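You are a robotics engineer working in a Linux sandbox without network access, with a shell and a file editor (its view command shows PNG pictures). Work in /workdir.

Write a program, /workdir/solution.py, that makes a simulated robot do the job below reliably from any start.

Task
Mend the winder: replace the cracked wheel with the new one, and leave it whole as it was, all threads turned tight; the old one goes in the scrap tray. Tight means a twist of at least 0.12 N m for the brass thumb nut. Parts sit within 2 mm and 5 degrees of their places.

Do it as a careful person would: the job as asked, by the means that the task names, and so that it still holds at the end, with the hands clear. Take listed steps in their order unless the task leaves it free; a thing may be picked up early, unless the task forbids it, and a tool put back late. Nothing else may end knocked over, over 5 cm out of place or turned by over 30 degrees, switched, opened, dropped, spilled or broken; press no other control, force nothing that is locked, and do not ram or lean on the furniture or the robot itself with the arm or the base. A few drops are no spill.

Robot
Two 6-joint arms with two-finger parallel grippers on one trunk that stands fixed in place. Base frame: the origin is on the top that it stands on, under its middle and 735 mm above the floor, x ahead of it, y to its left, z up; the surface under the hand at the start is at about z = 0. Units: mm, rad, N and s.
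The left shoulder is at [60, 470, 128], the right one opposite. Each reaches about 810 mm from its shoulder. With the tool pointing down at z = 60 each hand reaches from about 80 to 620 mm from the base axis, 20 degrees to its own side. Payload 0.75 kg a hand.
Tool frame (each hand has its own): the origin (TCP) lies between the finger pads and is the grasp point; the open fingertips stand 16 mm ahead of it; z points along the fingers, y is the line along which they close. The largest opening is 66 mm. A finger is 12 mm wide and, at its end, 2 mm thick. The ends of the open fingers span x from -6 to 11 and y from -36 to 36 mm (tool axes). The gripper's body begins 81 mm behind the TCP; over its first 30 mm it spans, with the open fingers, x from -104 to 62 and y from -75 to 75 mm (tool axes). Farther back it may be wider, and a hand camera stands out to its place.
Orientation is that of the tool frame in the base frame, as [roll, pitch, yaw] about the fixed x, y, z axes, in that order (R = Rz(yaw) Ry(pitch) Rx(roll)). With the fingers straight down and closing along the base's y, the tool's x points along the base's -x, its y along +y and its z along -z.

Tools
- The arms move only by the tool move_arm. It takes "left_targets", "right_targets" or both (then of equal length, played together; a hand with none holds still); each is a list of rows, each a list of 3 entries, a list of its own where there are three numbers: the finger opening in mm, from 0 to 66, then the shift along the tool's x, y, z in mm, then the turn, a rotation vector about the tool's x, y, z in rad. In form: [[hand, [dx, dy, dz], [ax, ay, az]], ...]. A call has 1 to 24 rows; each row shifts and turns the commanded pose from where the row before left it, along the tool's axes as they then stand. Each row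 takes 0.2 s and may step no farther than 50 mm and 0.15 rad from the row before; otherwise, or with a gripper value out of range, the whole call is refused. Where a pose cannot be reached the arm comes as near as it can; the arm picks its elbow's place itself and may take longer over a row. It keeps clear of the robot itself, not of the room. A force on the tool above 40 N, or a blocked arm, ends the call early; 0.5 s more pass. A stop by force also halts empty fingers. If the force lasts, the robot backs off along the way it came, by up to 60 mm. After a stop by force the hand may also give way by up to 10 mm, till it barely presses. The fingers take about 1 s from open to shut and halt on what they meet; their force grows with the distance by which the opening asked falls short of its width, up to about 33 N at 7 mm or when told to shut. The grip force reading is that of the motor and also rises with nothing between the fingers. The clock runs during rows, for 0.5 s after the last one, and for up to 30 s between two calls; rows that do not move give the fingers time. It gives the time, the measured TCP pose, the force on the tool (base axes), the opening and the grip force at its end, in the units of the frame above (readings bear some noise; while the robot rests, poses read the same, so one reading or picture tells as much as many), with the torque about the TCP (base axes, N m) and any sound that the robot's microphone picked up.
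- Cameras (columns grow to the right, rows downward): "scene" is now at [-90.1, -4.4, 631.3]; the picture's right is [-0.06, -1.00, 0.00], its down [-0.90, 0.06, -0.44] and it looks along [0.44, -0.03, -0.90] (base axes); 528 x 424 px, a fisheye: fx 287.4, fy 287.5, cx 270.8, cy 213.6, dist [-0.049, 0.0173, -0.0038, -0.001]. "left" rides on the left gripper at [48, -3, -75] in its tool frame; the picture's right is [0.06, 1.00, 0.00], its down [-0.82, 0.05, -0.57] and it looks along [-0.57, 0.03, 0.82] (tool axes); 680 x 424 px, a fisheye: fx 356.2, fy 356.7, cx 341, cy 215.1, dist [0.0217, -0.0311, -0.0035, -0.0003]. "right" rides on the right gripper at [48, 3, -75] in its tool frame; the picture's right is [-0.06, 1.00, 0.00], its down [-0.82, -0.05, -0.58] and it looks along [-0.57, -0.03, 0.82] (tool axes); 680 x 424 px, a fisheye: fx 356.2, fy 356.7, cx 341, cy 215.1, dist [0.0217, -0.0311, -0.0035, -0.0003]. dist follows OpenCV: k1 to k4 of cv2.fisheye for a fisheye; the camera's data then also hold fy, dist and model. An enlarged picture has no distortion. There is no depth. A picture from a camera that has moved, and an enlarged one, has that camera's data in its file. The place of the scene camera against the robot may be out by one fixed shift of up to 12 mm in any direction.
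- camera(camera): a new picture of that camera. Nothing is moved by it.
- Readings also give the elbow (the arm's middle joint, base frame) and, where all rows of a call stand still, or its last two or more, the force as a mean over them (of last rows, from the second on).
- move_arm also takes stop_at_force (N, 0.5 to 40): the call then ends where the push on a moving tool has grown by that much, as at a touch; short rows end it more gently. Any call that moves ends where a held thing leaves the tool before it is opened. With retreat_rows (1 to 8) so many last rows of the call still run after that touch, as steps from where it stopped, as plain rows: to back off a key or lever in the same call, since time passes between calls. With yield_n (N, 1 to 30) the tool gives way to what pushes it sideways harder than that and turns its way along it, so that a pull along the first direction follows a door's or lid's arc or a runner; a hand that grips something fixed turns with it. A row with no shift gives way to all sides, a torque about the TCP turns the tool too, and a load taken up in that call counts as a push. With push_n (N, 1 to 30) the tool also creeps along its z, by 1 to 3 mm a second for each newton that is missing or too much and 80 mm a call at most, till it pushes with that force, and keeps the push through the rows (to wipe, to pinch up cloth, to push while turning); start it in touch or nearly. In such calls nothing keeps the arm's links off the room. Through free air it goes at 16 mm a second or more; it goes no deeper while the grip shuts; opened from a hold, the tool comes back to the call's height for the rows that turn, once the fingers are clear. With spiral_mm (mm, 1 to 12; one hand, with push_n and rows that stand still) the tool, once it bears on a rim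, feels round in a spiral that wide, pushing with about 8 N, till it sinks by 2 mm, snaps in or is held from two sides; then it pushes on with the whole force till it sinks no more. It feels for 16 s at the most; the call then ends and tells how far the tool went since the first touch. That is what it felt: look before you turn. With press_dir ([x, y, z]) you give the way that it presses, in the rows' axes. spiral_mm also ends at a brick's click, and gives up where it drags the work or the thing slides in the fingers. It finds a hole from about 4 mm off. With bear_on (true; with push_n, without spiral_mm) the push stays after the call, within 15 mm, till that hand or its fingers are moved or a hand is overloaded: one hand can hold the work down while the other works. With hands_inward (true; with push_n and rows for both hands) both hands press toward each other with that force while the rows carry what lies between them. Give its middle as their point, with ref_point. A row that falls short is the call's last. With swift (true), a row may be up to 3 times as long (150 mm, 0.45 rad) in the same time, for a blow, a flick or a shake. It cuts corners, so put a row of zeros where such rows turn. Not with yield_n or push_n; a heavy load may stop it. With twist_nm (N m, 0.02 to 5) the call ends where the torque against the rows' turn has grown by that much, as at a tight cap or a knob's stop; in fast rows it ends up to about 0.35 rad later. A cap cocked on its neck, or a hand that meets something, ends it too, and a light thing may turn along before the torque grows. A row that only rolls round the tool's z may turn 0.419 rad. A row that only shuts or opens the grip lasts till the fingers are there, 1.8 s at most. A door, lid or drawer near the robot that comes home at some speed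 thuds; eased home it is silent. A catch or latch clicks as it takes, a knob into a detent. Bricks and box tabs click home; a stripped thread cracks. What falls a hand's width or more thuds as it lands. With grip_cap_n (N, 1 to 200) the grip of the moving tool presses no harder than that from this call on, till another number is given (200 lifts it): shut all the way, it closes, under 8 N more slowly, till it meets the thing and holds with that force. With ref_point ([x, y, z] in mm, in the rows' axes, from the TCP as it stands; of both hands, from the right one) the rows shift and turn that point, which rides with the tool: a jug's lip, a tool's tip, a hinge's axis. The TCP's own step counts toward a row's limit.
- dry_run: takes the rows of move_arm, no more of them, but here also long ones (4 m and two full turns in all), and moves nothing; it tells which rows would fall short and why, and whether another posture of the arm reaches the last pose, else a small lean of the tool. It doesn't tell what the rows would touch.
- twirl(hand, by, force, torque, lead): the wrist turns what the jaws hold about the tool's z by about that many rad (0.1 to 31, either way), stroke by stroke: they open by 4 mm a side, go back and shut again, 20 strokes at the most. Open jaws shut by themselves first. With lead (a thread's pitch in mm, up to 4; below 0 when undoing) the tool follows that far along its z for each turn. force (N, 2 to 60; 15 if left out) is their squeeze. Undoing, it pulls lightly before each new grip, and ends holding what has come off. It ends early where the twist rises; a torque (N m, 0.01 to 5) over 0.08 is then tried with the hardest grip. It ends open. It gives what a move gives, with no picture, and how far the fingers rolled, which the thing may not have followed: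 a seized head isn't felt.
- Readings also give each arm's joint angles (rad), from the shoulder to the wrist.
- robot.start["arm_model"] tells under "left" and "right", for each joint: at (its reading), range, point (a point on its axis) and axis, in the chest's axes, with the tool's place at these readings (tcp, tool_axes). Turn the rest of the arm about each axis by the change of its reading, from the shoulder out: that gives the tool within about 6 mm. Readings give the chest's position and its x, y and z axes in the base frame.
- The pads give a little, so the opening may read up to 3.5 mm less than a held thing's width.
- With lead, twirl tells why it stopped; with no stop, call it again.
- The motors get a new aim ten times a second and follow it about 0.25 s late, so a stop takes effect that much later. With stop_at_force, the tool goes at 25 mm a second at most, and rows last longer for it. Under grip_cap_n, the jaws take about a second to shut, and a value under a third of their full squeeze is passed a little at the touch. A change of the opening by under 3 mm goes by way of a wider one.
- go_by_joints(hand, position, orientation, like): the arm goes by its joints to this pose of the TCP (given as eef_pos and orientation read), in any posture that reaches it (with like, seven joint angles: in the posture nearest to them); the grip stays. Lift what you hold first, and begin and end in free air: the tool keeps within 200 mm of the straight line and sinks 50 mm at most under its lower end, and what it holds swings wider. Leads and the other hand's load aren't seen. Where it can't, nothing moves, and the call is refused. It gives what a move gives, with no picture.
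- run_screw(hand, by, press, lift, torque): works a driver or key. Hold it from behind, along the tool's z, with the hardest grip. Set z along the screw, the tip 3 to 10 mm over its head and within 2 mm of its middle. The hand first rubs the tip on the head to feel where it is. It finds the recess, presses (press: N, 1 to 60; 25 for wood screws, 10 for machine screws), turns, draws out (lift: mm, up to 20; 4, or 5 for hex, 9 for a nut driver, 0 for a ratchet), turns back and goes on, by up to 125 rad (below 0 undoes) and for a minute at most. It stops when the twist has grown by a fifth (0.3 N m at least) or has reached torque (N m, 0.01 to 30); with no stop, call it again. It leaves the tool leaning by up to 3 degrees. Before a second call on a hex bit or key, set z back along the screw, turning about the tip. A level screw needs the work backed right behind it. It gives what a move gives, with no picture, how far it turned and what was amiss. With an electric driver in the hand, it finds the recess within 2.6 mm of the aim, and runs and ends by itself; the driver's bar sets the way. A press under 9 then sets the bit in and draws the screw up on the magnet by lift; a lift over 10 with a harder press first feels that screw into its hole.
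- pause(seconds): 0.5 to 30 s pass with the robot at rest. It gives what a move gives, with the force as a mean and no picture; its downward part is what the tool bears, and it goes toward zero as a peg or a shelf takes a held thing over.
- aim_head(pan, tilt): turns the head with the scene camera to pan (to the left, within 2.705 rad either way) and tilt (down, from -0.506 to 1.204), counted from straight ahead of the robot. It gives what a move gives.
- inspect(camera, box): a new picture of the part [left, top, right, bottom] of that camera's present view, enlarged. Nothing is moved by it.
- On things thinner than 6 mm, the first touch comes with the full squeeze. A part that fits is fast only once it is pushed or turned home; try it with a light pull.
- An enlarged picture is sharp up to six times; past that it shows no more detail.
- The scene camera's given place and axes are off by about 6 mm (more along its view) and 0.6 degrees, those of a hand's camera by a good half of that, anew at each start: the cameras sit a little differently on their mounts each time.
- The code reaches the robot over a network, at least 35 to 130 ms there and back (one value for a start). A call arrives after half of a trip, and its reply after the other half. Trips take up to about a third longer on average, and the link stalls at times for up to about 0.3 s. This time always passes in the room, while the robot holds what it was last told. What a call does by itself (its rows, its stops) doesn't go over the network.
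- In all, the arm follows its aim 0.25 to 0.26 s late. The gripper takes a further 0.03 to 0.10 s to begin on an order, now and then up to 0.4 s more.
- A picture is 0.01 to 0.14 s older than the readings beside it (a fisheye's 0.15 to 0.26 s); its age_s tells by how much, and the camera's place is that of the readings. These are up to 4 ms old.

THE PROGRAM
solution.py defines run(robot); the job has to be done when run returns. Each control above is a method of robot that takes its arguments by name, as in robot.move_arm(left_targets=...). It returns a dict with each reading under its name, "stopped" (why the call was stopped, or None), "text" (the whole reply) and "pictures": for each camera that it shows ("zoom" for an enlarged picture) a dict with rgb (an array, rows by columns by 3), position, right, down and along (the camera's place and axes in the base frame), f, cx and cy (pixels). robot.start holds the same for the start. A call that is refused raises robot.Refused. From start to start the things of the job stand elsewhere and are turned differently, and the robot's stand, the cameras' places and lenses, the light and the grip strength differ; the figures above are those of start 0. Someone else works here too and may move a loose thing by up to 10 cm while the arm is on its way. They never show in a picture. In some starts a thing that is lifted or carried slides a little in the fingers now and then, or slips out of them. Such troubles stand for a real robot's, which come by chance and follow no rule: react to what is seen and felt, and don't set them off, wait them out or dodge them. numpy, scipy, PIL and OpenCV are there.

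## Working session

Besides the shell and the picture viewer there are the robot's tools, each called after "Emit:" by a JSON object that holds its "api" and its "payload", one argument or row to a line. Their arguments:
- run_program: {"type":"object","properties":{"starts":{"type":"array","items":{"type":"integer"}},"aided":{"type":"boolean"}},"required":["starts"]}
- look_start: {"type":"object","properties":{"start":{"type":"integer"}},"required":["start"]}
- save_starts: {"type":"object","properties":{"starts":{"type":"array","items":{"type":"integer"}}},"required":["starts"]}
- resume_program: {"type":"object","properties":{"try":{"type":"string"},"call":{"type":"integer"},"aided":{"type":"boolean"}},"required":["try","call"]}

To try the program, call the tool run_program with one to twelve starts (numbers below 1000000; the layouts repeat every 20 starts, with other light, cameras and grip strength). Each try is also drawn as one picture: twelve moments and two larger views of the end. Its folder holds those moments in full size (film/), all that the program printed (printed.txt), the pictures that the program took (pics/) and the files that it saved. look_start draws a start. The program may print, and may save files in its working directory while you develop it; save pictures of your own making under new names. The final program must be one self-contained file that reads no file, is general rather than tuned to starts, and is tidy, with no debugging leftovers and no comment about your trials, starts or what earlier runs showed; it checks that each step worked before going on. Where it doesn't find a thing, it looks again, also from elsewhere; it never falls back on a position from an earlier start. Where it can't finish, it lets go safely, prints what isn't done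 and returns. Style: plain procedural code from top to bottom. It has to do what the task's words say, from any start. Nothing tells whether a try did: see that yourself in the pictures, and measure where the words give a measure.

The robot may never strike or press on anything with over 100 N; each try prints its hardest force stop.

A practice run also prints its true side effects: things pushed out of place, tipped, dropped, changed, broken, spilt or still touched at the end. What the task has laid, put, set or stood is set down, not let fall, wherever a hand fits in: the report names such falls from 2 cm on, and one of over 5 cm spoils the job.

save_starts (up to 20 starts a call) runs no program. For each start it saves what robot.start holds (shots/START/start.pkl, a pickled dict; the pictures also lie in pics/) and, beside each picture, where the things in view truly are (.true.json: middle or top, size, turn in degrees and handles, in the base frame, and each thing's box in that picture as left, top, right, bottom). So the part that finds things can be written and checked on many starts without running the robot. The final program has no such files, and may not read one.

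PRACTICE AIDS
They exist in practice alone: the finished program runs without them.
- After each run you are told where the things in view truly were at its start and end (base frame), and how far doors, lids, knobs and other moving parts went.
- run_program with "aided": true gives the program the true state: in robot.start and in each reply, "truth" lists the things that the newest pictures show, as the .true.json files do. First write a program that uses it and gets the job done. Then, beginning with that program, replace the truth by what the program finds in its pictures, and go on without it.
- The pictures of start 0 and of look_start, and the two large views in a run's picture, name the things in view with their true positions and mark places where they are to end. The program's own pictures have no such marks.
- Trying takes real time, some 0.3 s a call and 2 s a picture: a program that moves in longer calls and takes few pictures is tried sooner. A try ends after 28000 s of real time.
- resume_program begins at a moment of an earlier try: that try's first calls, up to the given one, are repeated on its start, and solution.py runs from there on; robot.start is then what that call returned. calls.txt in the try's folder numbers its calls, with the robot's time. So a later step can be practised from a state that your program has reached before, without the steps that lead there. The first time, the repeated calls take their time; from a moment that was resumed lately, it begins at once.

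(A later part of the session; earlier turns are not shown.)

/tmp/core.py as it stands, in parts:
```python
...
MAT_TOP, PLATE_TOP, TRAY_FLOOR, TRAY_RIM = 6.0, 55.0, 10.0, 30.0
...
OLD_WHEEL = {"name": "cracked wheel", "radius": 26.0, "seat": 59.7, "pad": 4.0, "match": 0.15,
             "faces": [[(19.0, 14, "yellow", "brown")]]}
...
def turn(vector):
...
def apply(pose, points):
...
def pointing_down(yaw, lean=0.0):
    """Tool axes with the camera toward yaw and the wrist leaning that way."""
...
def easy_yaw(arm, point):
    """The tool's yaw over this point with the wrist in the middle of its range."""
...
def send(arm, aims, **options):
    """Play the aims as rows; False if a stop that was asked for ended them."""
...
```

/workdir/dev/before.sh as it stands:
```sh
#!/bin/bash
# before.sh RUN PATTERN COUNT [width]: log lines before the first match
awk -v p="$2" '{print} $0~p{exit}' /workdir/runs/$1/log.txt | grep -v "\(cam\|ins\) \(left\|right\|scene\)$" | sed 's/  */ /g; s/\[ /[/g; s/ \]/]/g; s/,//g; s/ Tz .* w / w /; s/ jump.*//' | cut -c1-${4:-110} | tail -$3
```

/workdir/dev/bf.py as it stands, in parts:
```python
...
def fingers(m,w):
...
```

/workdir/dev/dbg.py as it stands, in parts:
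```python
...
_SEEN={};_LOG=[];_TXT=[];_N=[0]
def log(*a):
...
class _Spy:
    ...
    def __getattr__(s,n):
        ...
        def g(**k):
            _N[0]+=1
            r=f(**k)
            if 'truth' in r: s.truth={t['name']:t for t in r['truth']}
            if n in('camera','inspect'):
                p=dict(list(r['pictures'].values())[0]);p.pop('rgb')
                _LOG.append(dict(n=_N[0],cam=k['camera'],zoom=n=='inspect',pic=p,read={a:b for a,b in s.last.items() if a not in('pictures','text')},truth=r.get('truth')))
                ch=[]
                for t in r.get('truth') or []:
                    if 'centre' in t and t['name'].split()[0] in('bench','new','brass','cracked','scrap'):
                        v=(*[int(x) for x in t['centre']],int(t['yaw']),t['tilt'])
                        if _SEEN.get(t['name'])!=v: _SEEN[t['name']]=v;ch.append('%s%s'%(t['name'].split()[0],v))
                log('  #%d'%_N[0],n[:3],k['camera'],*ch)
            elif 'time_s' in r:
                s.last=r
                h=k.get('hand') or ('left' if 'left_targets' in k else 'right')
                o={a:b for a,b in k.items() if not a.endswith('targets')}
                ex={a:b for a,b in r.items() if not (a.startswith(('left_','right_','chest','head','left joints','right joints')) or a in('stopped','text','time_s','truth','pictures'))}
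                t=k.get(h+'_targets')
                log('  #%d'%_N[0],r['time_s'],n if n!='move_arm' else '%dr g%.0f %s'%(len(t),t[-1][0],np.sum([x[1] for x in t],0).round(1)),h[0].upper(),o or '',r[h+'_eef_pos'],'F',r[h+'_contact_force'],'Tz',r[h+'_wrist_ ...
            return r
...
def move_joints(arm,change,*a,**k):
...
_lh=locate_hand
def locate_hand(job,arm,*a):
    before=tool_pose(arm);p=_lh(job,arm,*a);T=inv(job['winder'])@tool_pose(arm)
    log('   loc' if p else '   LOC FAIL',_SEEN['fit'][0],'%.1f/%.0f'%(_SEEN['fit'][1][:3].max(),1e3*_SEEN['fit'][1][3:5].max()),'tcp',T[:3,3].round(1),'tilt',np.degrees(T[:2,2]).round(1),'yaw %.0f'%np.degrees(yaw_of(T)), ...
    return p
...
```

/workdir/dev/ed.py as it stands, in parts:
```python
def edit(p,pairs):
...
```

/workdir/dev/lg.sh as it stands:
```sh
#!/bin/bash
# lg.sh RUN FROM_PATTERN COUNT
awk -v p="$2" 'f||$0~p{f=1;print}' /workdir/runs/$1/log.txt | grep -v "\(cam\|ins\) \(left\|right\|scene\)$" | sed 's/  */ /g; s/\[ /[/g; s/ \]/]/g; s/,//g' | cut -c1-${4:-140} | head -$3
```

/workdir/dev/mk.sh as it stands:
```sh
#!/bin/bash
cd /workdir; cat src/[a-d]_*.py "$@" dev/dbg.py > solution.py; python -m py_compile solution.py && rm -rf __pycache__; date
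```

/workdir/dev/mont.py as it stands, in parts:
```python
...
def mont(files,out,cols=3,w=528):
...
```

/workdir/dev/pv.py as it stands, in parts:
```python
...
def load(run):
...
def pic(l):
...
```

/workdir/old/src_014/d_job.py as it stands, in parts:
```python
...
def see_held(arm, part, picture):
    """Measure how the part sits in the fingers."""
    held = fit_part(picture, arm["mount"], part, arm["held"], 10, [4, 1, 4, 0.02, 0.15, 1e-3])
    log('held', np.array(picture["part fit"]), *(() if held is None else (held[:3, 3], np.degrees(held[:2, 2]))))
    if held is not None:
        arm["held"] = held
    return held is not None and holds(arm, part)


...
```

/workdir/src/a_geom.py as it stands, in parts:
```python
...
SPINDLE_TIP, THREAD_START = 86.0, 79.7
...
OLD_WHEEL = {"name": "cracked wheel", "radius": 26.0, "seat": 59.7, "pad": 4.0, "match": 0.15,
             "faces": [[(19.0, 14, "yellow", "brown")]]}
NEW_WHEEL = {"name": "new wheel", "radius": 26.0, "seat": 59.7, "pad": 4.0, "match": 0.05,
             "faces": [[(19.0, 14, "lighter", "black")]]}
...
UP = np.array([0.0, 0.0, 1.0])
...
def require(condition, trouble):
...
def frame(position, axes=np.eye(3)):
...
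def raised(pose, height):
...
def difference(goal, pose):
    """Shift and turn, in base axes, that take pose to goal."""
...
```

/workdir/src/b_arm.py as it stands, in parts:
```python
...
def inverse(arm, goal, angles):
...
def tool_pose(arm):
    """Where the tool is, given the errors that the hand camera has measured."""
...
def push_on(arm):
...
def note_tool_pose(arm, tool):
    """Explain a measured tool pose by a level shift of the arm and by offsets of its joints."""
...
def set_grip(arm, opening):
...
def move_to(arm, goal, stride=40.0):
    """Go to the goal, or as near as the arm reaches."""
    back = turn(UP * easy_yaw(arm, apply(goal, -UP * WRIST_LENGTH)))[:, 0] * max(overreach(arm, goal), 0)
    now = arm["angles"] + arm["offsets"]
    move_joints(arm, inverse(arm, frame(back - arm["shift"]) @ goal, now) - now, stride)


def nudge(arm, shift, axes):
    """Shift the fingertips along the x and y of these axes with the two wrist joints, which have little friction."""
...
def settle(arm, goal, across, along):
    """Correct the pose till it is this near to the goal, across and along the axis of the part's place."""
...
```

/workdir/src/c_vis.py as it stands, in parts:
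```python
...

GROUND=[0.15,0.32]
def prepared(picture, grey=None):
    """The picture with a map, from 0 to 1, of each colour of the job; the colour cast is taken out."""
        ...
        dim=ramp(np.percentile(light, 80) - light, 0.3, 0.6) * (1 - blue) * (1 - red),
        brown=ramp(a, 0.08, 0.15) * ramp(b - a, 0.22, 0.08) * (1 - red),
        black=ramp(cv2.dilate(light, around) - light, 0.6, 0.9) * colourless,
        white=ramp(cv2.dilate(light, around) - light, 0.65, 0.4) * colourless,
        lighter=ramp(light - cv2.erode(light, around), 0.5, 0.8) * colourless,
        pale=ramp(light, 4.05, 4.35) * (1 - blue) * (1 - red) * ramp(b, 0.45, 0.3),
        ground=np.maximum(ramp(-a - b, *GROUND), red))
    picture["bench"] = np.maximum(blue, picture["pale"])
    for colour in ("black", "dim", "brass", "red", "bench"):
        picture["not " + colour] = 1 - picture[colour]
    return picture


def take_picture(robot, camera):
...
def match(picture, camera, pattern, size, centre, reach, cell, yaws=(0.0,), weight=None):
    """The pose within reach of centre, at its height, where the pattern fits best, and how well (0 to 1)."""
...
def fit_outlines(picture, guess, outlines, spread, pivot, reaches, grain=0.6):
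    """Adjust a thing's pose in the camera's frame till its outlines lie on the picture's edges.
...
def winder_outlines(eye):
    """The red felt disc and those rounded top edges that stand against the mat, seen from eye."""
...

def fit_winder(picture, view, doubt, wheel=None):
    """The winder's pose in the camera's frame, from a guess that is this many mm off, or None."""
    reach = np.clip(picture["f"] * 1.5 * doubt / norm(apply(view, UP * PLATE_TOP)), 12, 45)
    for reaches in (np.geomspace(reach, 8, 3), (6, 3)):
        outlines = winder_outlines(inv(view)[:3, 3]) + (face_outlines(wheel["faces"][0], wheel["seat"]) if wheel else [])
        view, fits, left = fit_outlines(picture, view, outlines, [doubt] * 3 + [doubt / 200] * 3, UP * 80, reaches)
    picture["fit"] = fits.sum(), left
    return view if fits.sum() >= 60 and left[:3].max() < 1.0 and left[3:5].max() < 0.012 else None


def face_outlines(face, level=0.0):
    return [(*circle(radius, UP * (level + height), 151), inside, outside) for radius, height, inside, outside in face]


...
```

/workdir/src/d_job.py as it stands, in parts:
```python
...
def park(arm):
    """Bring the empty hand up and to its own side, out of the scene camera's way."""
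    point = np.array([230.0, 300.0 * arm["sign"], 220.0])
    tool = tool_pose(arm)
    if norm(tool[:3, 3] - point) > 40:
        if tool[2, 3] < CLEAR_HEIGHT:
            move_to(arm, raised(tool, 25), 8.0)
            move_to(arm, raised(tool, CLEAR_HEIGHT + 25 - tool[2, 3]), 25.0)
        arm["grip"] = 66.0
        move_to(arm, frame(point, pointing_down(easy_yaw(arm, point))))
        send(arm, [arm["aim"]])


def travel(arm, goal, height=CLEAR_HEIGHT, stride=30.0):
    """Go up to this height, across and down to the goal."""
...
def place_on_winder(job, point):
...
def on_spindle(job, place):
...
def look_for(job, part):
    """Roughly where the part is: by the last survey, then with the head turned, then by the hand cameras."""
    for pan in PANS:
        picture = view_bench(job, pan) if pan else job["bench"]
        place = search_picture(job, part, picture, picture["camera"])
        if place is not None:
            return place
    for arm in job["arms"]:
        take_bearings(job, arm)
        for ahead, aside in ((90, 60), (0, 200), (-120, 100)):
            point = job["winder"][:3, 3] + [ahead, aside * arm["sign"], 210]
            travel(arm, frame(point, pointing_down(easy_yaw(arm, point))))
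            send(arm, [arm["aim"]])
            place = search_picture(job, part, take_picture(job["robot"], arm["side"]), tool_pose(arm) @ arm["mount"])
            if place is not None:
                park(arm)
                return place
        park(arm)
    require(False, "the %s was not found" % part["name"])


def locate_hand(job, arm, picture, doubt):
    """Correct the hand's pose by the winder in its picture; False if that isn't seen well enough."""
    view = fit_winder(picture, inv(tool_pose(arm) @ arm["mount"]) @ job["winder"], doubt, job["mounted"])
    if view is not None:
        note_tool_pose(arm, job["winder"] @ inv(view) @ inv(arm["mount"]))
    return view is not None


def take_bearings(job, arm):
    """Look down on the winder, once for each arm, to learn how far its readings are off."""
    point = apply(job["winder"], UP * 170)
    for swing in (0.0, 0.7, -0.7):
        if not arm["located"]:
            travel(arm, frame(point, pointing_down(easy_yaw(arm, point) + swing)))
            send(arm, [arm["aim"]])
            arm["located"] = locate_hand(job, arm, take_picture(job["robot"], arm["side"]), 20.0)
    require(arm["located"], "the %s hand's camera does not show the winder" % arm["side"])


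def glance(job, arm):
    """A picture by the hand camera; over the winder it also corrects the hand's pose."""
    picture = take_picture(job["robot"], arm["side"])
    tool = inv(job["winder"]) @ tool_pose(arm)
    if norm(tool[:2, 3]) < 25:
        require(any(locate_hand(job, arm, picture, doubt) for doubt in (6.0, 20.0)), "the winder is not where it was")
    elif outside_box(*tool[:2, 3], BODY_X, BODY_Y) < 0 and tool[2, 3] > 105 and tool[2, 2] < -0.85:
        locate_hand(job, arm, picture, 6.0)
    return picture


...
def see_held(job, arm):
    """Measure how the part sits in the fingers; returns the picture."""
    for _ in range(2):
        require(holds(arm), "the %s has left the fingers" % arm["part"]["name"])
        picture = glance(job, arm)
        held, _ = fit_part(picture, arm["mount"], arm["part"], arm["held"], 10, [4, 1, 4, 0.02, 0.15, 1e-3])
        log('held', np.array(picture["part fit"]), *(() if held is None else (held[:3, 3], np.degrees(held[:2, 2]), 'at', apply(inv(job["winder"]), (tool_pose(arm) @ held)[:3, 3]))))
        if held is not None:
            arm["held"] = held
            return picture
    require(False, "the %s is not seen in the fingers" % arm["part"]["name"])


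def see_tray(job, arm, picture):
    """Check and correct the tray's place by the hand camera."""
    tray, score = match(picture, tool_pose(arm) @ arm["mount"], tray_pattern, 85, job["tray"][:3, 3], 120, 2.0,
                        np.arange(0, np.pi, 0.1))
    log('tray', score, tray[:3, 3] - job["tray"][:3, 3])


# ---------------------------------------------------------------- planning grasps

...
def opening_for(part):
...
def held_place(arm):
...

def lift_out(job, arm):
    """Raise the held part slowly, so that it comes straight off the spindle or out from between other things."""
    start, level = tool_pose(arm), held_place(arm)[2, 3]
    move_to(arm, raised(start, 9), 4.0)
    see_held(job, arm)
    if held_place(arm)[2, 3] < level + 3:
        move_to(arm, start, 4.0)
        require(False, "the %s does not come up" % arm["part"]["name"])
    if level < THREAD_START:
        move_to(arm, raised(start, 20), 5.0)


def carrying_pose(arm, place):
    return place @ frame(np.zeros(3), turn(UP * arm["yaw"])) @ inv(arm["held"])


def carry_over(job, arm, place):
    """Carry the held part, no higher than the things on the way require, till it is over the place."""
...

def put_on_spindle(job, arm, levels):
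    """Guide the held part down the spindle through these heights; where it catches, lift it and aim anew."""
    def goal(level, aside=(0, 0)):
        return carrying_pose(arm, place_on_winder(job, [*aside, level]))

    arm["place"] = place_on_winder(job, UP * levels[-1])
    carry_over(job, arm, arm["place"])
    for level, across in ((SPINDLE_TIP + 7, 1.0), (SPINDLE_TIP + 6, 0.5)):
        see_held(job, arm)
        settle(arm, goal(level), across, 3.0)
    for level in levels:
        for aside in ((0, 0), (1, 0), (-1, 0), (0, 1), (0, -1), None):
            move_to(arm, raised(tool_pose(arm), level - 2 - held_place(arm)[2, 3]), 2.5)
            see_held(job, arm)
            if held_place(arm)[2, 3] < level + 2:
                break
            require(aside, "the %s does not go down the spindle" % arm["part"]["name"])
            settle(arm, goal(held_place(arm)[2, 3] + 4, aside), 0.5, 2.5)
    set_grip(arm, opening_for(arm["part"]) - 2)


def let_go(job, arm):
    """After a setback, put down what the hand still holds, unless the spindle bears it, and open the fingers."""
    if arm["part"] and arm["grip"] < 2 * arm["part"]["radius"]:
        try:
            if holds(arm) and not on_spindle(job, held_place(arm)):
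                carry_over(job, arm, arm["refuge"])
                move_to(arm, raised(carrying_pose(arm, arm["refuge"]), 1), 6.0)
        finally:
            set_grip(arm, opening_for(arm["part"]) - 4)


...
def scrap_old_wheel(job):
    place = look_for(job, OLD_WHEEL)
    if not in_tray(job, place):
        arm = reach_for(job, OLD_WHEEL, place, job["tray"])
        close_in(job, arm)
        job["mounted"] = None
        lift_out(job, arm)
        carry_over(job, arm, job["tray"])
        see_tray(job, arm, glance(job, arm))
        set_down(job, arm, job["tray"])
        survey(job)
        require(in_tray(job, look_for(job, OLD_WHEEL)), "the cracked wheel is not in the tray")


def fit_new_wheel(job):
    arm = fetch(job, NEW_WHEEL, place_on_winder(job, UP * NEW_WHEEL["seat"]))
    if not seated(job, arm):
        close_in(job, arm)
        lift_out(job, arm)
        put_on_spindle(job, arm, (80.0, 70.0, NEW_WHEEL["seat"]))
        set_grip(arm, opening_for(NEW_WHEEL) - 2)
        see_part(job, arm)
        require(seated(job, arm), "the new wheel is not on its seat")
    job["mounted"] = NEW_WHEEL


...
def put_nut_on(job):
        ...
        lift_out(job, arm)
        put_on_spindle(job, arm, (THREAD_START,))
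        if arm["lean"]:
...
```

```bash
cd /workdir && python -c "import scipy;print(scipy.__version__)" && cp -r src old/src_017 && python - <<'E'
import sys;sys.path.insert(0,'dev')
from ed import edit
edit('c_vis.py',[('*GROUND','0.06, 0.18'),('GROUND=[0.15,0.32]\n',''),('("black", "dim", "brass", "red", "bench")','("black", "dim", "brass", "brown", "red", "bench")')])
edit('a_geom.py',[('(19.0, 14, "yellow", "brown")','(19.0, 14, "not brown", "brown")')])
edit('b_arm.py',[('''    move_joints(arm, inverse(arm, frame(back - arm["shift"]) @ goal, now) - now, stride)
''','''    angles = inverse(arm, frame(back - arm["shift"]) @ goal, now) - arm["offsets"]
    move_joints(arm, np.clip(angles, *(arm["range"] + [0.03, -0.03]).T) - arm["angles"], stride)
'''),('''    now = arm["angles"] + arm["offsets"]
    angles = inverse(arm, frame(back - arm["shift"]) @ goal, now)''','''    angles = inverse(arm, frame(back - arm["shift"]) @ goal, arm["angles"] + arm["offsets"])''')])
edit('d_job.py',[
('''own side, out of the scene camera's way."""
    point = np.array([230.0, 300.0 * arm["sign"], 220.0])''','''own side, out of the scene camera's way, with the upper arm upright."""
    point = np.array([360.0, 290.0 * arm["sign"], 220.0])'''),
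('''        for ahead, aside in ((90, 60), (0, 200), (-120, 100)):
            point = job["winder"][:3, 3] + [ahead, aside * arm["sign"], 210]
''','''        for ahead, aside in ((job["mat_end"] - 20, 90), (320, 230), (170, 120)):
            point = np.array([ahead, aside * arm["sign"], 210])
'''),
(('def locate_hand','def take_bearings'),'''def locate_hand(job, arm, picture, doubt):
    """Correct the hand's pose by the winder in its picture; False if that isn't seen well enough."""
    view = fit_winder(picture, inv(tool_pose(arm) @ arm["mount"]) @ job["winder"], doubt, job["mounted"])
    if view is not None:
        note_tool_pose(arm, job["winder"] @ inv(view) @ inv(arm["mount"]))
    return view is not None


'''),
('''    if norm(tool[:2, 3]) < 25:
        require(any(locate_hand(job, arm, picture, doubt) for doubt in (6.0, 20.0)), "the winder is not where it was")
''','''    if norm(tool[:2, 3]) < 25 and on_spindle(job, arm["place"]):
        require(any(locate_hand(job, arm, picture, doubt) for doubt in (6.0, 20.0, 1.5)), "the winder is not where it was")
'''),
(('def see_tray','# ---------------------------------------------------------------- planning'),'''def tray_has_moved(job, arm):
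    """Whether the hand camera shows the tray elsewhere than it was; its new place is noted."""
    tray, score = match(glance(job, arm), tool_pose(arm) @ arm["mount"], tray_pattern, 85, job["tray"][:3, 3], 120, 2.0,
                        np.arange(0, np.pi, 0.1))
    log('tray', score, tray[:3, 3] - job["tray"][:3, 3])
    moved = score > 0.12 and norm(tray[:3, 3] - job["tray"][:3, 3]) > 20
    if moved:
        job["tray"] = tray
    return moved


'''),
('''        carry_over(job, arm, job["tray"])
        see_tray(job, arm, glance(job, arm))
''','''        for _ in range(3):
            carry_over(job, arm, job["tray"])
            if not tray_has_moved(job, arm):
                break
'''),
(('def lift_out','def carrying_pose'),'''def lift_out(job, arm):
    """Raise the held part slowly, so that it comes straight off the spindle or out from between other things."""
    start, level = tool_pose(arm), held_place(arm)[2, 3]
    for _ in range(2):
        move_to(arm, raised(start, 10), 4.0)
        see_held(job, arm)
        if held_place(arm)[2, 3] > level + 4:
            return move_to(arm, raised(start, 20 if level < THREAD_START else 12), 5.0)
    move_to(arm, raised(tool_pose(arm), -10), 4.0)
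    set_grip(arm, opening_for(arm["part"]))
    require(False, "the %s does not come up" % arm["part"]["name"])


'''),
(('def put_on_spindle','def let_go'),'''def put_on_spindle(job, arm, level):
    """Guide the held part down the spindle to this height; where it catches, slide it to the middle."""
    arm["place"] = place_on_winder(job, UP * level)
    carry_over(job, arm, arm["place"])
    for height, across in ((SPINDLE_TIP + 7, 1.0), (SPINDLE_TIP + 5, 0.5)):
        see_held(job, arm)
        settle(arm, carrying_pose(arm, raised(arm["place"], height - level)), across, 3.0)
    for _ in range(30):
        miss = difference(arm["place"], held_place(arm))
        if miss[2] > -1.5:
            return set_grip(arm, opening_for(arm["part"]) - 2)
        if push_on(arm) < (14 if norm(miss[:2]) < 0.4 else 5):
            move_to(arm, raised(tool_pose(arm), max(miss[2] - 1.5, -4.5)), 2.5)
        miss = difference(arm["place"], held_place(arm))
        if norm(miss[:2]) > 0.2:
            nudge(arm, miss[:3] / max(1, norm(miss[:2]) / 2), np.eye(3))
        see_held(job, arm)
    require(False, "the %s does not go down the spindle" % arm["part"]["name"])


'''),
('''(80.0, 70.0, NEW_WHEEL["seat"]))
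        set_grip(arm, opening_for(NEW_WHEEL) - 2)
''','''NEW_WHEEL["seat"])
'''),('put_on_spindle(job, arm, (THREAD_START,))','put_on_spindle(job, arm, THREAD_START)'),
('''in the fingers; returns the picture."""''','''in the fingers."""'''),('''            arm["held"] = held
            return picture''','''            arm["held"] = held
            return'''),
])
E
cat dev/ed.py; grep -n "def take_bearings\|def carrying_pose\|def let_go\|planning grasps" src/d_job.py
python - <<'E'
s=open('/workdir/dev/dbg.py').read()
s=s.replace("""                t=k.get(h+'_targets')
""","""                ex={a:b for a,b in ex.items() if 'so far' not in a and _SEEN.get(a)!=b};_SEEN.update(ex)
                for a in ex:
                    if 'stop' not in a: print('NOTE',_N[0],a,ex[a])
                t=k.get(h+'_targets')
""")
open('/workdir/dev/dbg.py','w').write(s)
E
dev/mk.sh
```

```text
1.16.1
def edit(p,pairs):
    p='/workdir/src/'+p if '/' not in p else p
    s=open(p).read()
    for a,b in pairs:
        if isinstance(a,tuple):
            i=s.index(a[0]);j=s.index(a[1],i) if a[1] else len(s);s=s[:i]+b+s[j:]
        else:
            assert s.count(a)==1,(a,s.count(a));s=s.replace(a,b)
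    open(p,'w').write(s)
129:def take_bearings(job, arm):
188:# ---------------------------------------------------------------- planning grasps
342:def carrying_pose(arm, place):
426:def let_go(job, arm):
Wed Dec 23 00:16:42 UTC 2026
```

```bash
cd /workdir && sed -i 's/fits.sum() >= 60/fits.sum() >= 50/' src/c_vis.py && dev/mk.sh
```

```text
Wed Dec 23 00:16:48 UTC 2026
```

Emit:
{"api": "run_program", "payload": {
  "starts": [29,33,31,35,37,21],
  "aided": true
}}

```text
start 29: the program ran to its end; ended at 454 s after 414 calls; force stops 0; side effects: none; picture: runs/018_start29/film.png
truly, at the start (base frame, mm): bench winder middle [211.0, 60.0, 51.0], turned -90.0 degrees; new wheel middle [334.0, -22.0, 13.0], turned -105.0 degrees; brass thumb nut middle [203.0, 65.0, 81.0], turned -90.0 degrees; cracked wheel middle [203.0, 65.0, 66.0], turned -90.0 degrees; scrap top [268.0, -125.0, 10.0], turned -87.0 degrees; scrap tray middle [268.0, -125.0, 18.0], turned -87.0 degrees; winder project board middle [255.0, 49.0, 3.0], turned -87.0 degrees; winder leaflet middle [538.0, 26.0, 133.0], turned -91.0 degrees
truly, at the end (base frame, mm): bench winder middle [207.0, 65.0, 51.0], turned -94.0 degrees; new wheel middle [199.0, 71.0, 66.0], turned -117.0 degrees; brass thumb nut middle [199.0, 71.0, 81.0], turned -61.0 degrees; cracked wheel middle [269.0, -125.0, 17.0], turned -43.0 degrees; scrap top [270.0, -124.0, 10.0], turned -87.0 degrees; scrap tray middle [270.0, -124.0, 18.0], turned -87.0 degrees; winder project board middle [255.0, 49.0, 3.0], turned -87.0 degrees; winder leaflet middle [538.0, 26.0, 133.0], turned -91.0 degrees

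start 33: the program ran to its end; ended at 464 s after 425 calls; force stops 0; side effects: none; picture: runs/018_start33/film.png
truly, at the start (base frame, mm): bench winder middle [234.0, 28.0, 51.0], turned -106.0 degrees; new wheel middle [302.0, 176.0, 13.0], turned -48.0 degrees; brass thumb nut middle [228.0, 35.0, 81.0], turned -106.0 degrees; cracked wheel middle [228.0, 35.0, 66.0], turned -106.0 degrees; scrap top [235.0, -135.0, 10.0], turned -92.0 degrees; scrap tray middle [235.0, -135.0, 18.0], turned -92.0 degrees; winder project board middle [236.0, 40.0, 3.0], turned -92.0 degrees; winder leaflet middle [511.0, -39.0, 133.0], turned -91.0 degrees
truly, at the end (base frame, mm): bench winder middle [222.0, 36.0, 51.0], turned -114.0 degrees; new wheel middle [217.0, 44.0, 66.0], turned -83.0 degrees; brass thumb nut middle [217.0, 44.0, 81.0], turned 174.0 degrees; cracked wheel middle [235.0, -132.0, 17.0], turned -57.0 degrees; scrap top [235.0, -135.0, 10.0], turned -92.0 degrees; scrap tray middle [235.0, -135.0, 18.0], turned -92.0 degrees; winder leaflet middle [511.0, -39.0, 133.0], turned -91.0 degrees; winder project board middle [236.0, 41.0, 3.0], turned -92.0 degrees

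start 31: the program ran to its end; ended at 235 s after 215 calls; force stops 0; side effects: none; picture: runs/018_start31/film.png
truly, at the start (base frame, mm): bench winder middle [274.0, 69.0, 51.0], turned -108.0 degrees; new wheel middle [353.0, 243.0, 13.0], turned 169.0 degrees; brass thumb nut middle [268.0, 76.0, 81.0], turned -108.0 degrees; cracked wheel middle [268.0, 76.0, 66.0], turned -108.0 degrees; scrap top [317.0, -108.0, 10.0], turned -89.0 degrees; scrap tray middle [317.0, -108.0, 18.0], turned -89.0 degrees; winder project board middle [308.0, 67.0, 3.0], turned -89.0 degrees; winder leaflet middle [589.0, 82.0, 133.0], turned -93.0 degrees
truly, at the end (base frame, mm): bench winder middle [274.0, 69.0, 51.0], turned -107.0 degrees; new wheel middle [353.0, 243.0, 13.0], turned 169.0 degrees; brass thumb nut middle [254.0, 113.0, 68.0], turned -80.0 degrees; cracked wheel middle [268.0, 76.0, 66.0], turned -107.0 degrees; scrap top [317.0, -108.0, 10.0], turned -89.0 degrees; scrap tray middle [317.0, -108.0, 18.0], turned -89.0 degrees; winder project board middle [308.0, 67.0, 3.0], turned -89.0 degrees; winder leaflet middle [589.0, 82.0, 133.0], turned -93.0 degrees
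Setback: stopped in row 22 (left hand): the held thing left the tool; the commanded pose is now the measured one
Setback: the thumb nut is not where it was expected
Setback: the thumb nut is not where it was expected
Setback: the thumb nut is not where it was expected
Setback: the thumb nut is not where it was expected
Setback: the thumb nut is not where it was expected
Setback: the thumb nut is not where it was expected
Not done: put_nut_aside

start 35: the program ran to its end; ended at 142 s after 106 calls; force stops 0; side effects: none; picture: runs/018_start35/film.png
truly, at the start (base frame, mm): bench winder middle [191.0, 75.0, 51.0], turned -98.0 degrees; new wheel middle [366.0, 104.0, 13.0], turned 97.0 degrees; brass thumb nut middle [184.0, 81.0, 81.0], turned -98.0 degrees; cracked wheel middle [184.0, 81.0, 66.0], turned -98.0 degrees; scrap top [253.0, -108.0, 10.0], turned -92.0 degrees; scrap tray middle [253.0, -108.0, 18.0], turned -92.0 degrees; winder leaflet middle [530.0, 64.0, 133.0], turned -89.0 degrees; winder project board middle [255.0, 68.0, 3.0], turned -92.0 degrees
truly, at the end (base frame, mm): bench winder middle [191.0, 75.0, 51.0], turned -98.0 degrees; new wheel middle [366.0, 104.0, 13.0], turned 97.0 degrees; brass thumb nut middle [184.0, 81.0, 81.0], turned -98.0 degrees; cracked wheel middle [184.0, 81.0, 66.0], turned -98.0 degrees; scrap top [253.0, -108.0, 10.0], turned -92.0 degrees; scrap tray middle [253.0, -108.0, 18.0], turned -92.0 degrees; winder leaflet middle [530.0, 64.0, 133.0], turned -89.0 degrees; winder project board middle [255.0, 68.0, 3.0], turned -92.0 degrees
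Setback: the left hand's camera does not show the winder
Setback: the left hand's camera does not show the winder
Setback: the left hand's camera does not show the winder
Setback: the left hand's camera does not show the winder
Setback: the left hand's camera does not show the winder
Setback: the left hand's camera does not show the winder
Setback: the left hand's camera does not show the winder
Not done: put_nut_aside

start 37: the program ran to its end; ended at 431 s after 389 calls; force stops 0; side effects: none; picture: runs/018_start37/film.png
truly, at the start (base frame, mm): bench winder middle [239.0, 12.0, 51.0], turned -68.0 degrees; new wheel middle [252.0, 214.0, 13.0], turned 111.0 degrees; brass thumb nut middle [229.0, 14.0, 81.0], turned -68.0 degrees; cracked wheel middle [229.0, 14.0, 66.0], turned -68.0 degrees; scrap top [253.0, -180.0, 10.0], turned -92.0 degrees; winder leaflet middle [529.0, -137.0, 133.0], turned -90.0 degrees; scrap tray middle [253.0, -180.0, 18.0], turned -92.0 degrees; winder project board middle [254.0, -5.0, 3.0], turned -92.0 degrees
truly, at the end (base frame, mm): bench winder middle [233.0, 15.0, 51.0], turned -73.0 degrees; new wheel middle [225.0, 17.0, 66.0], turned 90.0 degrees; brass thumb nut middle [224.0, 18.0, 81.0], turned -24.0 degrees; cracked wheel middle [251.0, -178.0, 17.0], turned -34.0 degrees; scrap top [254.0, -179.0, 10.0], turned -92.0 degrees; winder leaflet middle [529.0, -137.0, 133.0], turned -90.0 degrees; scrap tray middle [254.0, -179.0, 18.0], turned -92.0 degrees; winder project board middle [254.0, -5.0, 3.0], turned -92.0 degrees

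start 21: the program ran to its end; ended at 497 s after 425 calls; force stops 0; side effects: none; picture: runs/018_start21/film.png
truly, at the start (base frame, mm): bench winder middle [276.0, 3.0, 51.0], turned -83.0 degrees; new wheel middle [136.0, 209.0, 13.0], turned -126.0 degrees; brass thumb nut middle [268.0, 7.0, 81.0], turned -83.0 degrees; cracked wheel middle [268.0, 7.0, 66.0], turned -83.0 degrees; scrap top [227.0, -182.0, 10.0], turned -91.0 degrees; scrap tray middle [227.0, -182.0, 18.0], turned -91.0 degrees; winder leaflet middle [486.0, -12.0, 133.0], turned -89.0 degrees; winder project board middle [224.0, -6.0, 3.0], turned -91.0 degrees
truly, at the end (base frame, mm): bench winder middle [272.0, 10.0, 51.0], turned -84.0 degrees; new wheel middle [264.0, 14.0, 66.0], turned -121.0 degrees; brass thumb nut middle [264.0, 14.0, 81.0], turned -63.0 degrees; cracked wheel middle [222.0, -183.0, 17.0], turned -39.0 degrees; scrap top [226.0, -182.0, 10.0], turned -91.0 degrees; scrap tray middle [226.0, -182.0, 18.0], turned -91.0 degrees; winder leaflet middle [486.0, -12.0, 133.0], turned -89.0 degrees; winder project board middle [224.0, -6.0, 3.0], turned -91.0 degrees
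```

```bash
cd /workdir && dev/before.sh 018_start35 SETBACK 30 150; python - <<'E'
import sys;sys.path.insert(0,'/workdir/dev')
from off import *
L=load('018_start35');ns=list(L)[:8];print([(n,L[n]['cam'],L[n]['zoom']) for n in ns])
mont([pic(L[n])['rgb'] for n in ns[3:7]],'/workdir/pics/a.png',2,600)
E
```

```text
 #1 2.10 7r g66 [-25.3 36.9 21.8] L [359.5 289.3 219.1] F [-1.0 -0.8 1.5] w 66.10 0.00 
 #2 2.80 1r g66 [0. 0. 0.] L [359.8 290.0 218.4] F [-1.0 -0.1 1.2] w 66.10 0.00 
 #3 3.60 1r g66 [0. 0. 0.] L [359.8 290.0 218.3] F [-0.6 -0.7 1.7] w 66.10 0.00 
 #4 cam left bench(191 75 51 -98 0) new(366 104 13 97 0) brass(184 81 81 -98 0) cracked(184 81 66 -98 0) scrap(253 -108 18 -92 0)
mount 0.91 [47.13 -0.82 -74.75]
 #5 6.20 9r g66 [25.2 -192.4 14.8] R [360.3 -290.4 220.8] F [5.7 3.9 1.9] w 66.10 0.00 
 #6 6.90 1r g66 [0. 0. 0.] R [360.2 -290.4 220.6] F [5.0 3.9 2.1] w 66.10 0.10 
 #7 7.70 1r g66 [0. 0. 0.] R [360.1 -290.5 220.6] F [5.1 3.3 1.7] w 66.10 0.10 
mount 0.92 [50.47 2. -80.97]
CHECKPOINT 8 STEP put_nut_aside
 #9 9.10 aim_head R {'pan': 0.0 'tilt': 1.1} [360.0 -290.6 220.5] F [4.9 3.3 2.3] w 66.10 0.10 
survey 0.15 0.82 [213. 87.] -98.73 [279. -105.]
search thumb nut 0.70 [206. 86. 76.7]
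plan 0.43 left 0.00 110.82
 #12 14.20 14r g66 [-51.8 -243.8 44.5] L [213.3 89.9 169.0] F [-2.0 5.5 -1.3] w 66.10 0.20 
 #13 14.90 1r g66 [0. 0. 0.] L [213.4 89.6 169.1] F [-2.0 4.8 -1.3] w 66.10 0.20 
 LOC FAIL 30 5.1/81 tcp [-1.9 0.7 169.1] tilt [-0.7 0.4] yaw -150
 #15 17.30 8r g66 [-1. 0.6 -3.9] L [213.3 86.6 169.2] F [0.4 -2.1 -0.9] w 66.10 0.10 
 #16 18.10 1r g66 [0. 0. 0.] L [213.1 87.3 169.5] F [-0.5 1.0 -1.8] w 66.10 0.00 
 LOC FAIL 27 10.6/95 tcp [0.4 0.7 169.5] tilt [-0.2 0.4] yaw -111
 #18 21.80 15r g66 [2.8 -0.3 -3.3] L [209.8 90.3 173.8] F [-2.6 4.9 -2.9] w 66.10 0.00 
 #19 22.50 1r g66 [0. 0. 0.] L [209.9 90.2 174.0] F [-3.1 3.9 -2.3] w 66.10 0.00 
 LOC FAIL 35 3.4/82 tcp [-2. -2.9 174.] tilt [-0.8 -1.1] yaw 170
SETBACK the left hand's camera does not show the winder
[(4, 'left', False), (8, 'right', False), (10, 'scene', False), (11, 'scene', True), (14, 'left', False), (17, 'left', False), (20, 'left', False), (24, 'scene', False)]
```

View /workdir/pics/a.png

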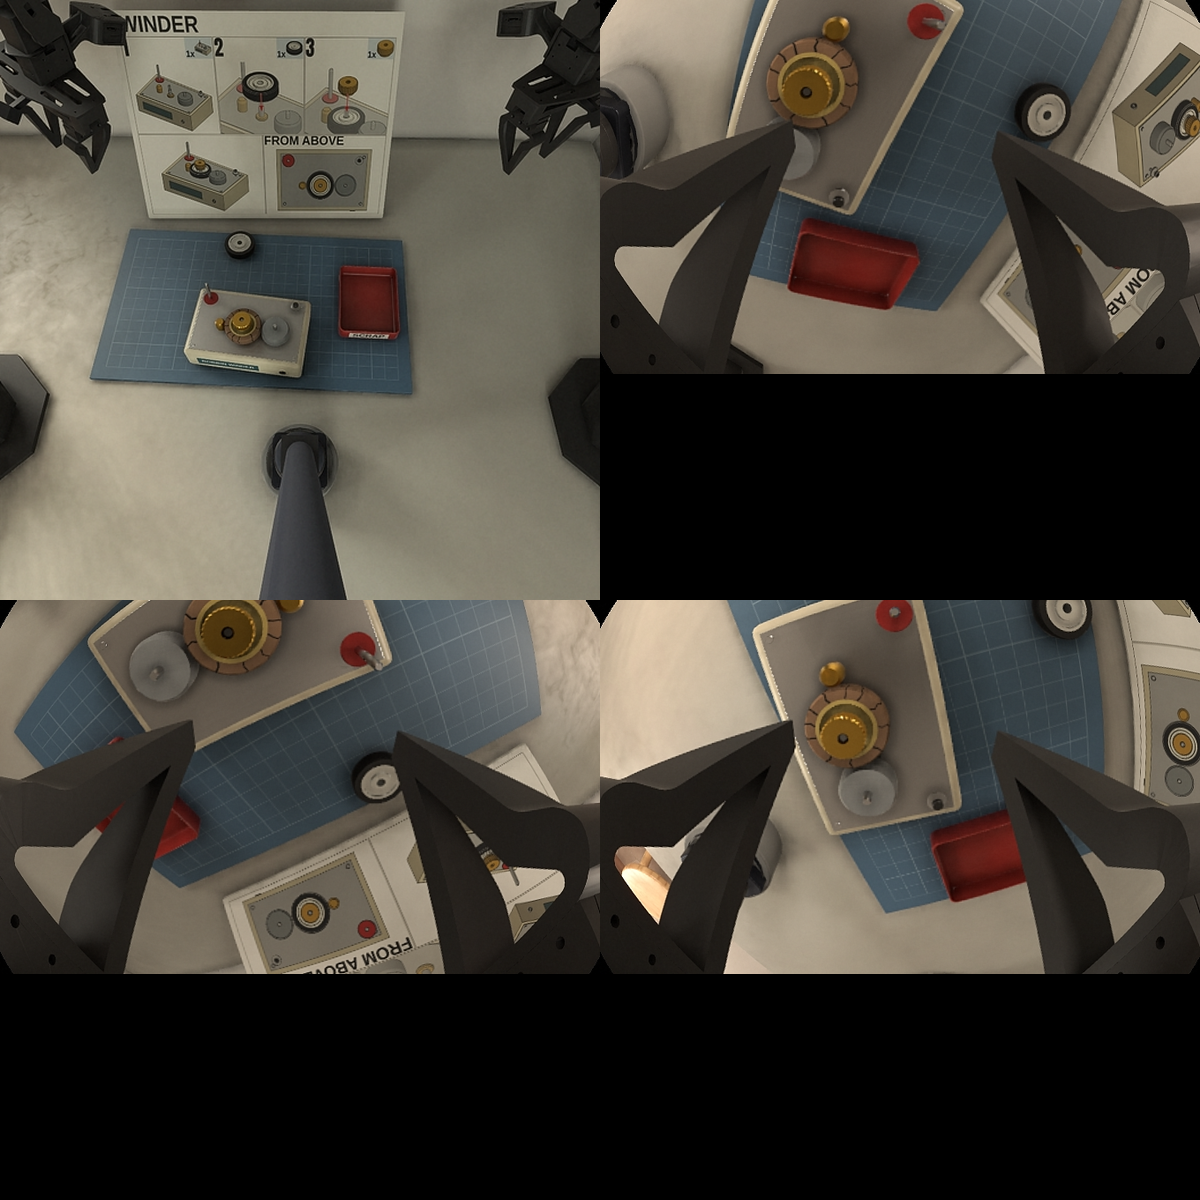

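```bash
cd /workdir && python - <<'E'
import sys;sys.path.insert(0,'dev')
from ed import edit
edit('c_vis.py',[(('def fit_winder','def face_outlines'),'''def fit_winder(picture, guess, doubt, wheel=None):
    """The winder's pose in the camera's frame, from a guess that is this many mm off, or None."""
    steps, doubt = 25 * np.arange(-(doubt // 20), doubt // 20 + 1), min(doubt, 20)
    reach = np.clip(picture["f"] * 1.5 * doubt / norm(apply(guess, UP * PLATE_TOP)), 12, 45)
    hub = face_outlines(wheel["faces"][0], wheel["seat"]) if wheel else []
    best, most = None, 50
    picture["fit"] = 0, np.zeros(6)
    for shift in product(steps, steps, [0]):
        view = guess @ frame(shift)
        for reaches in (np.geomspace(reach, 8, 3), (6, 3)):
            view, fits, left = fit_outlines(picture, view, winder_outlines(inv(view)[:3, 3]) + hub,
                                            [doubt] * 3 + [doubt / 200] * 3, UP * 80, reaches)
        picture["fit"] = max(picture["fit"], (fits.sum(), left), key=lambda f: f[0])
        if fits.sum() >= most and left[:3].max() < 1.0 and left[3:5].max() < 0.012:
            best, most = view, fits.sum()
    return best


''')])
edit('d_job.py',[(('    point = apply(job["winder"], UP * 170)','    require(arm["located"]'),'''    point = apply(job["winder"], UP * 170)
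    for swing in (0.0, 0.7, -0.7):
        if not arm["located"]:
            travel(arm, frame(point, pointing_down(easy_yaw(arm, point) + swing)) @ frame([20, 0, 0]))
            send(arm, [arm["aim"]])
            arm["located"] = locate_hand(job, arm, take_picture(job["robot"], arm["side"]), 40.0)
''')])
E
cat > /tmp/t20.py <<'E'
import sys,re;sys.path.insert(0,'dev')
from off import *
L=load('018_start35')
W=frame([213,87,0],turn(UP*np.radians(-98.7)))
for n in (14,17,20):
    p=prepared(pic(L[n]))
    for wh in (OLD_WHEEL,None):
        t=time.time();v=fit_winder(p,inv(p['camera'])@W,40,wh);print(n,p['fit'],None if v is None else (p['camera']@v)[:3,3],time.time()-t)
E
python /tmp/t20.py; grep -h -m1 " loc " runs/01[4-8]*/log.txt | sed 's/.*jump//' | tr '\n' ' '
```

```text
14 (np.int64(264), array([0.09, 0.08, 0.21, 0.  , 0.  , 0.  ])) [163.77  65.62   4.63] 0.9558277130126953
14 (np.int64(113), array([0.33, 0.48, 0.28, 0.01, 0.01, 0.  ])) [163.63  65.52   4.44] 0.6419847011566162
17 (np.int64(228), array([0.07, 0.09, 0.2 , 0.  , 0.  , 0.  ])) [164.    63.53   4.65] 0.9698445796966553
17 (np.int64(109), array([0.54, 0.42, 0.36, 0.01, 0.01, 0.  ])) [163.91  63.54   4.65] 0.8611557483673096
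20 (np.int64(279), array([0.08, 0.09, 0.19, 0.  , 0.  , 0.  ])) [164.47  68.05   5.16] 1.133573293685913
20 (np.int64(129), array([0.22, 0.27, 0.24, 0.01, 0.  , 0.  ])) [164.4   68.04   5.14] 0.844191312789917
 [-6.  -4.5  0.6]  [-5.9  9.4  1.8]  [  6.4 -13.7  -1.7]  [ 1.  20.6 -0.2]  [11.5 -6.4 -0.6]  [-10.5   4.7   1.2]  [-5.5  7.8  1.5]  [ 10.7 -12.7  -1.4]  [-5.  21.2  0. ]  [-13.2   1.9   1.6]  [-5.4  7.9  1.6]  [ -3.3 -10.6  -0.3]  [  4.4 -11.8   0.6]  [ 5.2  7.6 -1.9]  [-5.8  5.9 -0.5]  [-11.7   3.9   2.1]  [ 2.1  2.9 -0.2]  [  7.7 -13.6  -2.4]  [ 0.2 -0.4  0.2]  [ 8.9 -7.   2.3]  [-5.  -1.6 -0.9]  [-13.5  -0.2   2. ]  [12.2  1.3  0.5]  [-0.   3.8 -0.8]  [-11.    4.9   3.6] 
```

```bash
cd /workdir && grep "^survey" runs/018_start35/log.txt; for r in runs/018_start{21,29,31,33,37}; do grep -m1 "^survey" $r/log.txt; done; grep -h "^tray" runs/018*/log.txt;  for r in 018_start21 018_start29 018_start33 018_start37; do echo == $r; awk '/STEP fit_new/{f=1} /nut on/{f=0} f' runs/$r/log.txt | grep "^held\|STEP" | sed 's/.* at //' | tr '\n' ' ' | sed 's/  */ /g'; echo; done; dev/before.sh 018_start31 SETBACK 6 150; dev/lg.sh 018_start31 SETBACK 14
```

```text
survey 0.15 0.82 [213.  87.] -98.73 [ 279. -105.]
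survey 0.15 0.82 [213.  87.] -98.73 [ 279. -105.]
survey 0.15 0.82 [213.  87.] -98.73 [ 279. -105.]
survey 0.15 0.82 [213.  87.] -98.73 [ 279. -105.]
survey 0.15 0.81 [213.  87.] -98.73 [ 279. -105.]
survey 0.15 0.82 [213.  87.] -98.73 [ 279. -105.]
survey 0.15 0.82 [213.  87.] -98.73 [ 279. -105.]
survey 0.09 0.82 [258.   3.] -84.98 [ 219. -189.]
survey 0.14 0.89 [195.  66.] -88.42 [ 261. -123.]
survey 0.13 0.82 [279.  81.] -109.04 [ 324. -108.]
survey 0.19 0.92 [225.  39.] -105.61 [ 234. -129.]
survey 0.16 0.85 [216.  12.] -67.79 [ 237. -180.]
tray 0.32 [4. 4. 0.]
tray 0.33 [ 2. -2.  0.]
tray 0.23 [-6. 10.  0.]
tray 0.20 [-10.  14.   0.]
== 018_start21
CHECKPOINT 193 STEP fit_new_wheel [-217.23 -102.62 17.2 ] [-1.83 -1.66 91.17] [ 0.69 -0.43 92.38] [-0.36 -0.11 85.43] [-0.18 -0.29 81.64] [ 0.04 0.12 76.3 ] [-0.05 -0.01 70.22] [-0.02 -0.09 67.16] [-0.01 -0.07 66.09] [-0.1 -0.1 62.91] [-0.11 -0.08 60.06] CHECKPOINT 253 STEP put_nut_on [-61.18 -19.83 61.3 ] [-0.5 -2.86 96.52] [ 0.24 0.22 95.93] [ 2.5 0.96 85.95] [-0.14 0.24 80.16] 
== 018_start29
CHECKPOINT 187 STEP fit_new_wheel [ 91.53 129.89 14.61] [-1.88 2.42 98.71] [-0.54 -0.78 93.18] [-0.17 -0.55 87.87] [-0.21 0.2 84.15] [-0.57 0.14 80.77] [ 0.56 0.22 76.48] [-0.16 -0.03 72.61] [ 0.29 0.18 72.29] [-0.51 -0.06 63.32] [-0.05 -0.06 60.29] CHECKPOINT 242 STEP put_nut_on [-61.19 -18.18 63.67] [-2.66 1.48 93.55] [ 0.2 0.61 93.2 ] [-0.64 -0.45 88.97] [ 0.02 -0.29 84.12] [ 0.11 0.28 80.04] 
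== 018_start33
CHECKPOINT 205 STEP fit_new_wheel [-157.14 29.73 15.6 ] [ -2.93 0.92 103.23] [ 0.39 0.1 92.99] [-0.14 -0.09 88.5 ] [-0.79 -1.24 84.84] [-0.55 0.72 80.89] [-1.19 -0.8 76.12] [ 0.14 0.04 72.03] [-0.43 -0.33 66.04] [-0.46 -0.14 63.75] [ 0.05 0.03 61.03] CHECKPOINT 254 STEP put_nut_on [-59.68 -23.27 65.29] [-0.41 1. 90.66] [ 0.21 0.57 93.77] [-0.12 0.02 90.5 ] [-0.82 -0.68 86.61] [ 0.32 -0.61 84.26] [ 0.22 0.26 79.75] 
== 018_start37
CHECKPOINT 180 STEP fit_new_wheel [-179.6 96.09 17.89] [ -0.61 3.38 102.43] [ 0.57 -0.43 91.47] [-1.64 -1.58 88.13] [-2.25 -0.55 85.85] [-1.06 -0.87 82.03] [-1.32 -0.3 79.41] [-0.07 0.28 74.77] [-0.15 -0.13 71.64] [ 0.13 -0.12 65.77] [ 0.29 -0. 62.48] [ 0.15 -0.05 59.97] CHECKPOINT 233 STEP put_nut_on [-61.32 -20.16 65.53] [-1.44 -2.77 94.72] [ 0.43 -1.25 93.86] [-0.04 1.53 85.54] [ 0.17 0.35 83.77] [-0.09 0.14 80.24] 
 loc 154 0.2/2 tcp [-3.1 -2. 105.7] tilt [-0.9 -1.1] yaw 9
held [0.88 0.95 0.42] [1.2 0.23 17.1] [-0.16 -0.25] at [-2.17 -2.35 88.62]
 #148 159.10 2r g16 [1.5 -1.1 -4.5] L [267.4 80.2 109.5] F [0.0 -0.7 -3.8] w 24.40 25.80 
 #149 160.00 1r g16 [-0.1 0.2 -3.4] L [267.4 80.7 114.0] F [0.0 -0.1 -3.7] w 24.40 25.70 
 #150 164.80 22r g16 [-25.1 46.7 1.7] L [266.9 136.8 118.6] F [-2.3 3.0 -0.6] w 16.10 0.10 row 22 (left hand): the held thing left the tool; the comma
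SETBACK stopped in row 22 (left hand): the held thing left the tool; the commanded pose is now the measured one
SETBACK stopped in row 22 (left hand): the held thing left the tool; the commanded pose is now the measured one
 #151 166.30 1r g36 [0. 0. 0.] L [266.8 136.7 118.7] F [-0.3 -1.1 0.4] Tz 0.02 w 36.00 0.00 
CHECKPOINT 151 STEP put_nut_aside
 #152 168.30 6r g36 [1.5 -0.6 -24.] L [266.7 137.3 134.6] F [-0.4 1.0 -4.0] Tz 0.00 w 36.00 0.00 
 #153 169.50 3r g36 [1.3 -1.6 -24.5] L [266.9 136.2 158.7] F [0.2 -1.3 -2.0] Tz 0.02 w 36.00 0.20 
 #154 171.70 8r g66 [7.6 169.4 -64.7] L [345.2 285.9 219.1] F [0.8 -0.7 -3.1] Tz 0.09 w 66.00 0.00 
 #155 172.50 1r g66 [0. 0. 0.] L [345.3 286.0 219.4] F [0.0 -0.9 -2.4] Tz 0.09 w 66.00 0.00 
 #156 173.60 aim_head R {'pan': 0.0 'tilt': 1.1} [358.4 -293.1 220.8] F [0.5 0.3 -0.2] Tz 0.04 w 66.00 0.20 
 #157 cam scene brass(254 113 68 -80 90)
survey 0.17 0.81 [279. 81.] -109.04 [324. -108.]
search thumb nut 0.30 [266. 116. 58.]
plan 0.84 left 0.00 130.72
 #159 178.60 12r g40 [-50.2 -189.7 85.7] L [254.8 113.6 147.4] F [-2.9 5.5 -1.5] Tz -0.07 w 40.00 0.10 
 loc 209 0.3/3 tcp [-30.6 -22.2 147.4] tilt [-0.4 0.6] yaw -122 jump [0.8 0.4 -0.2]
```

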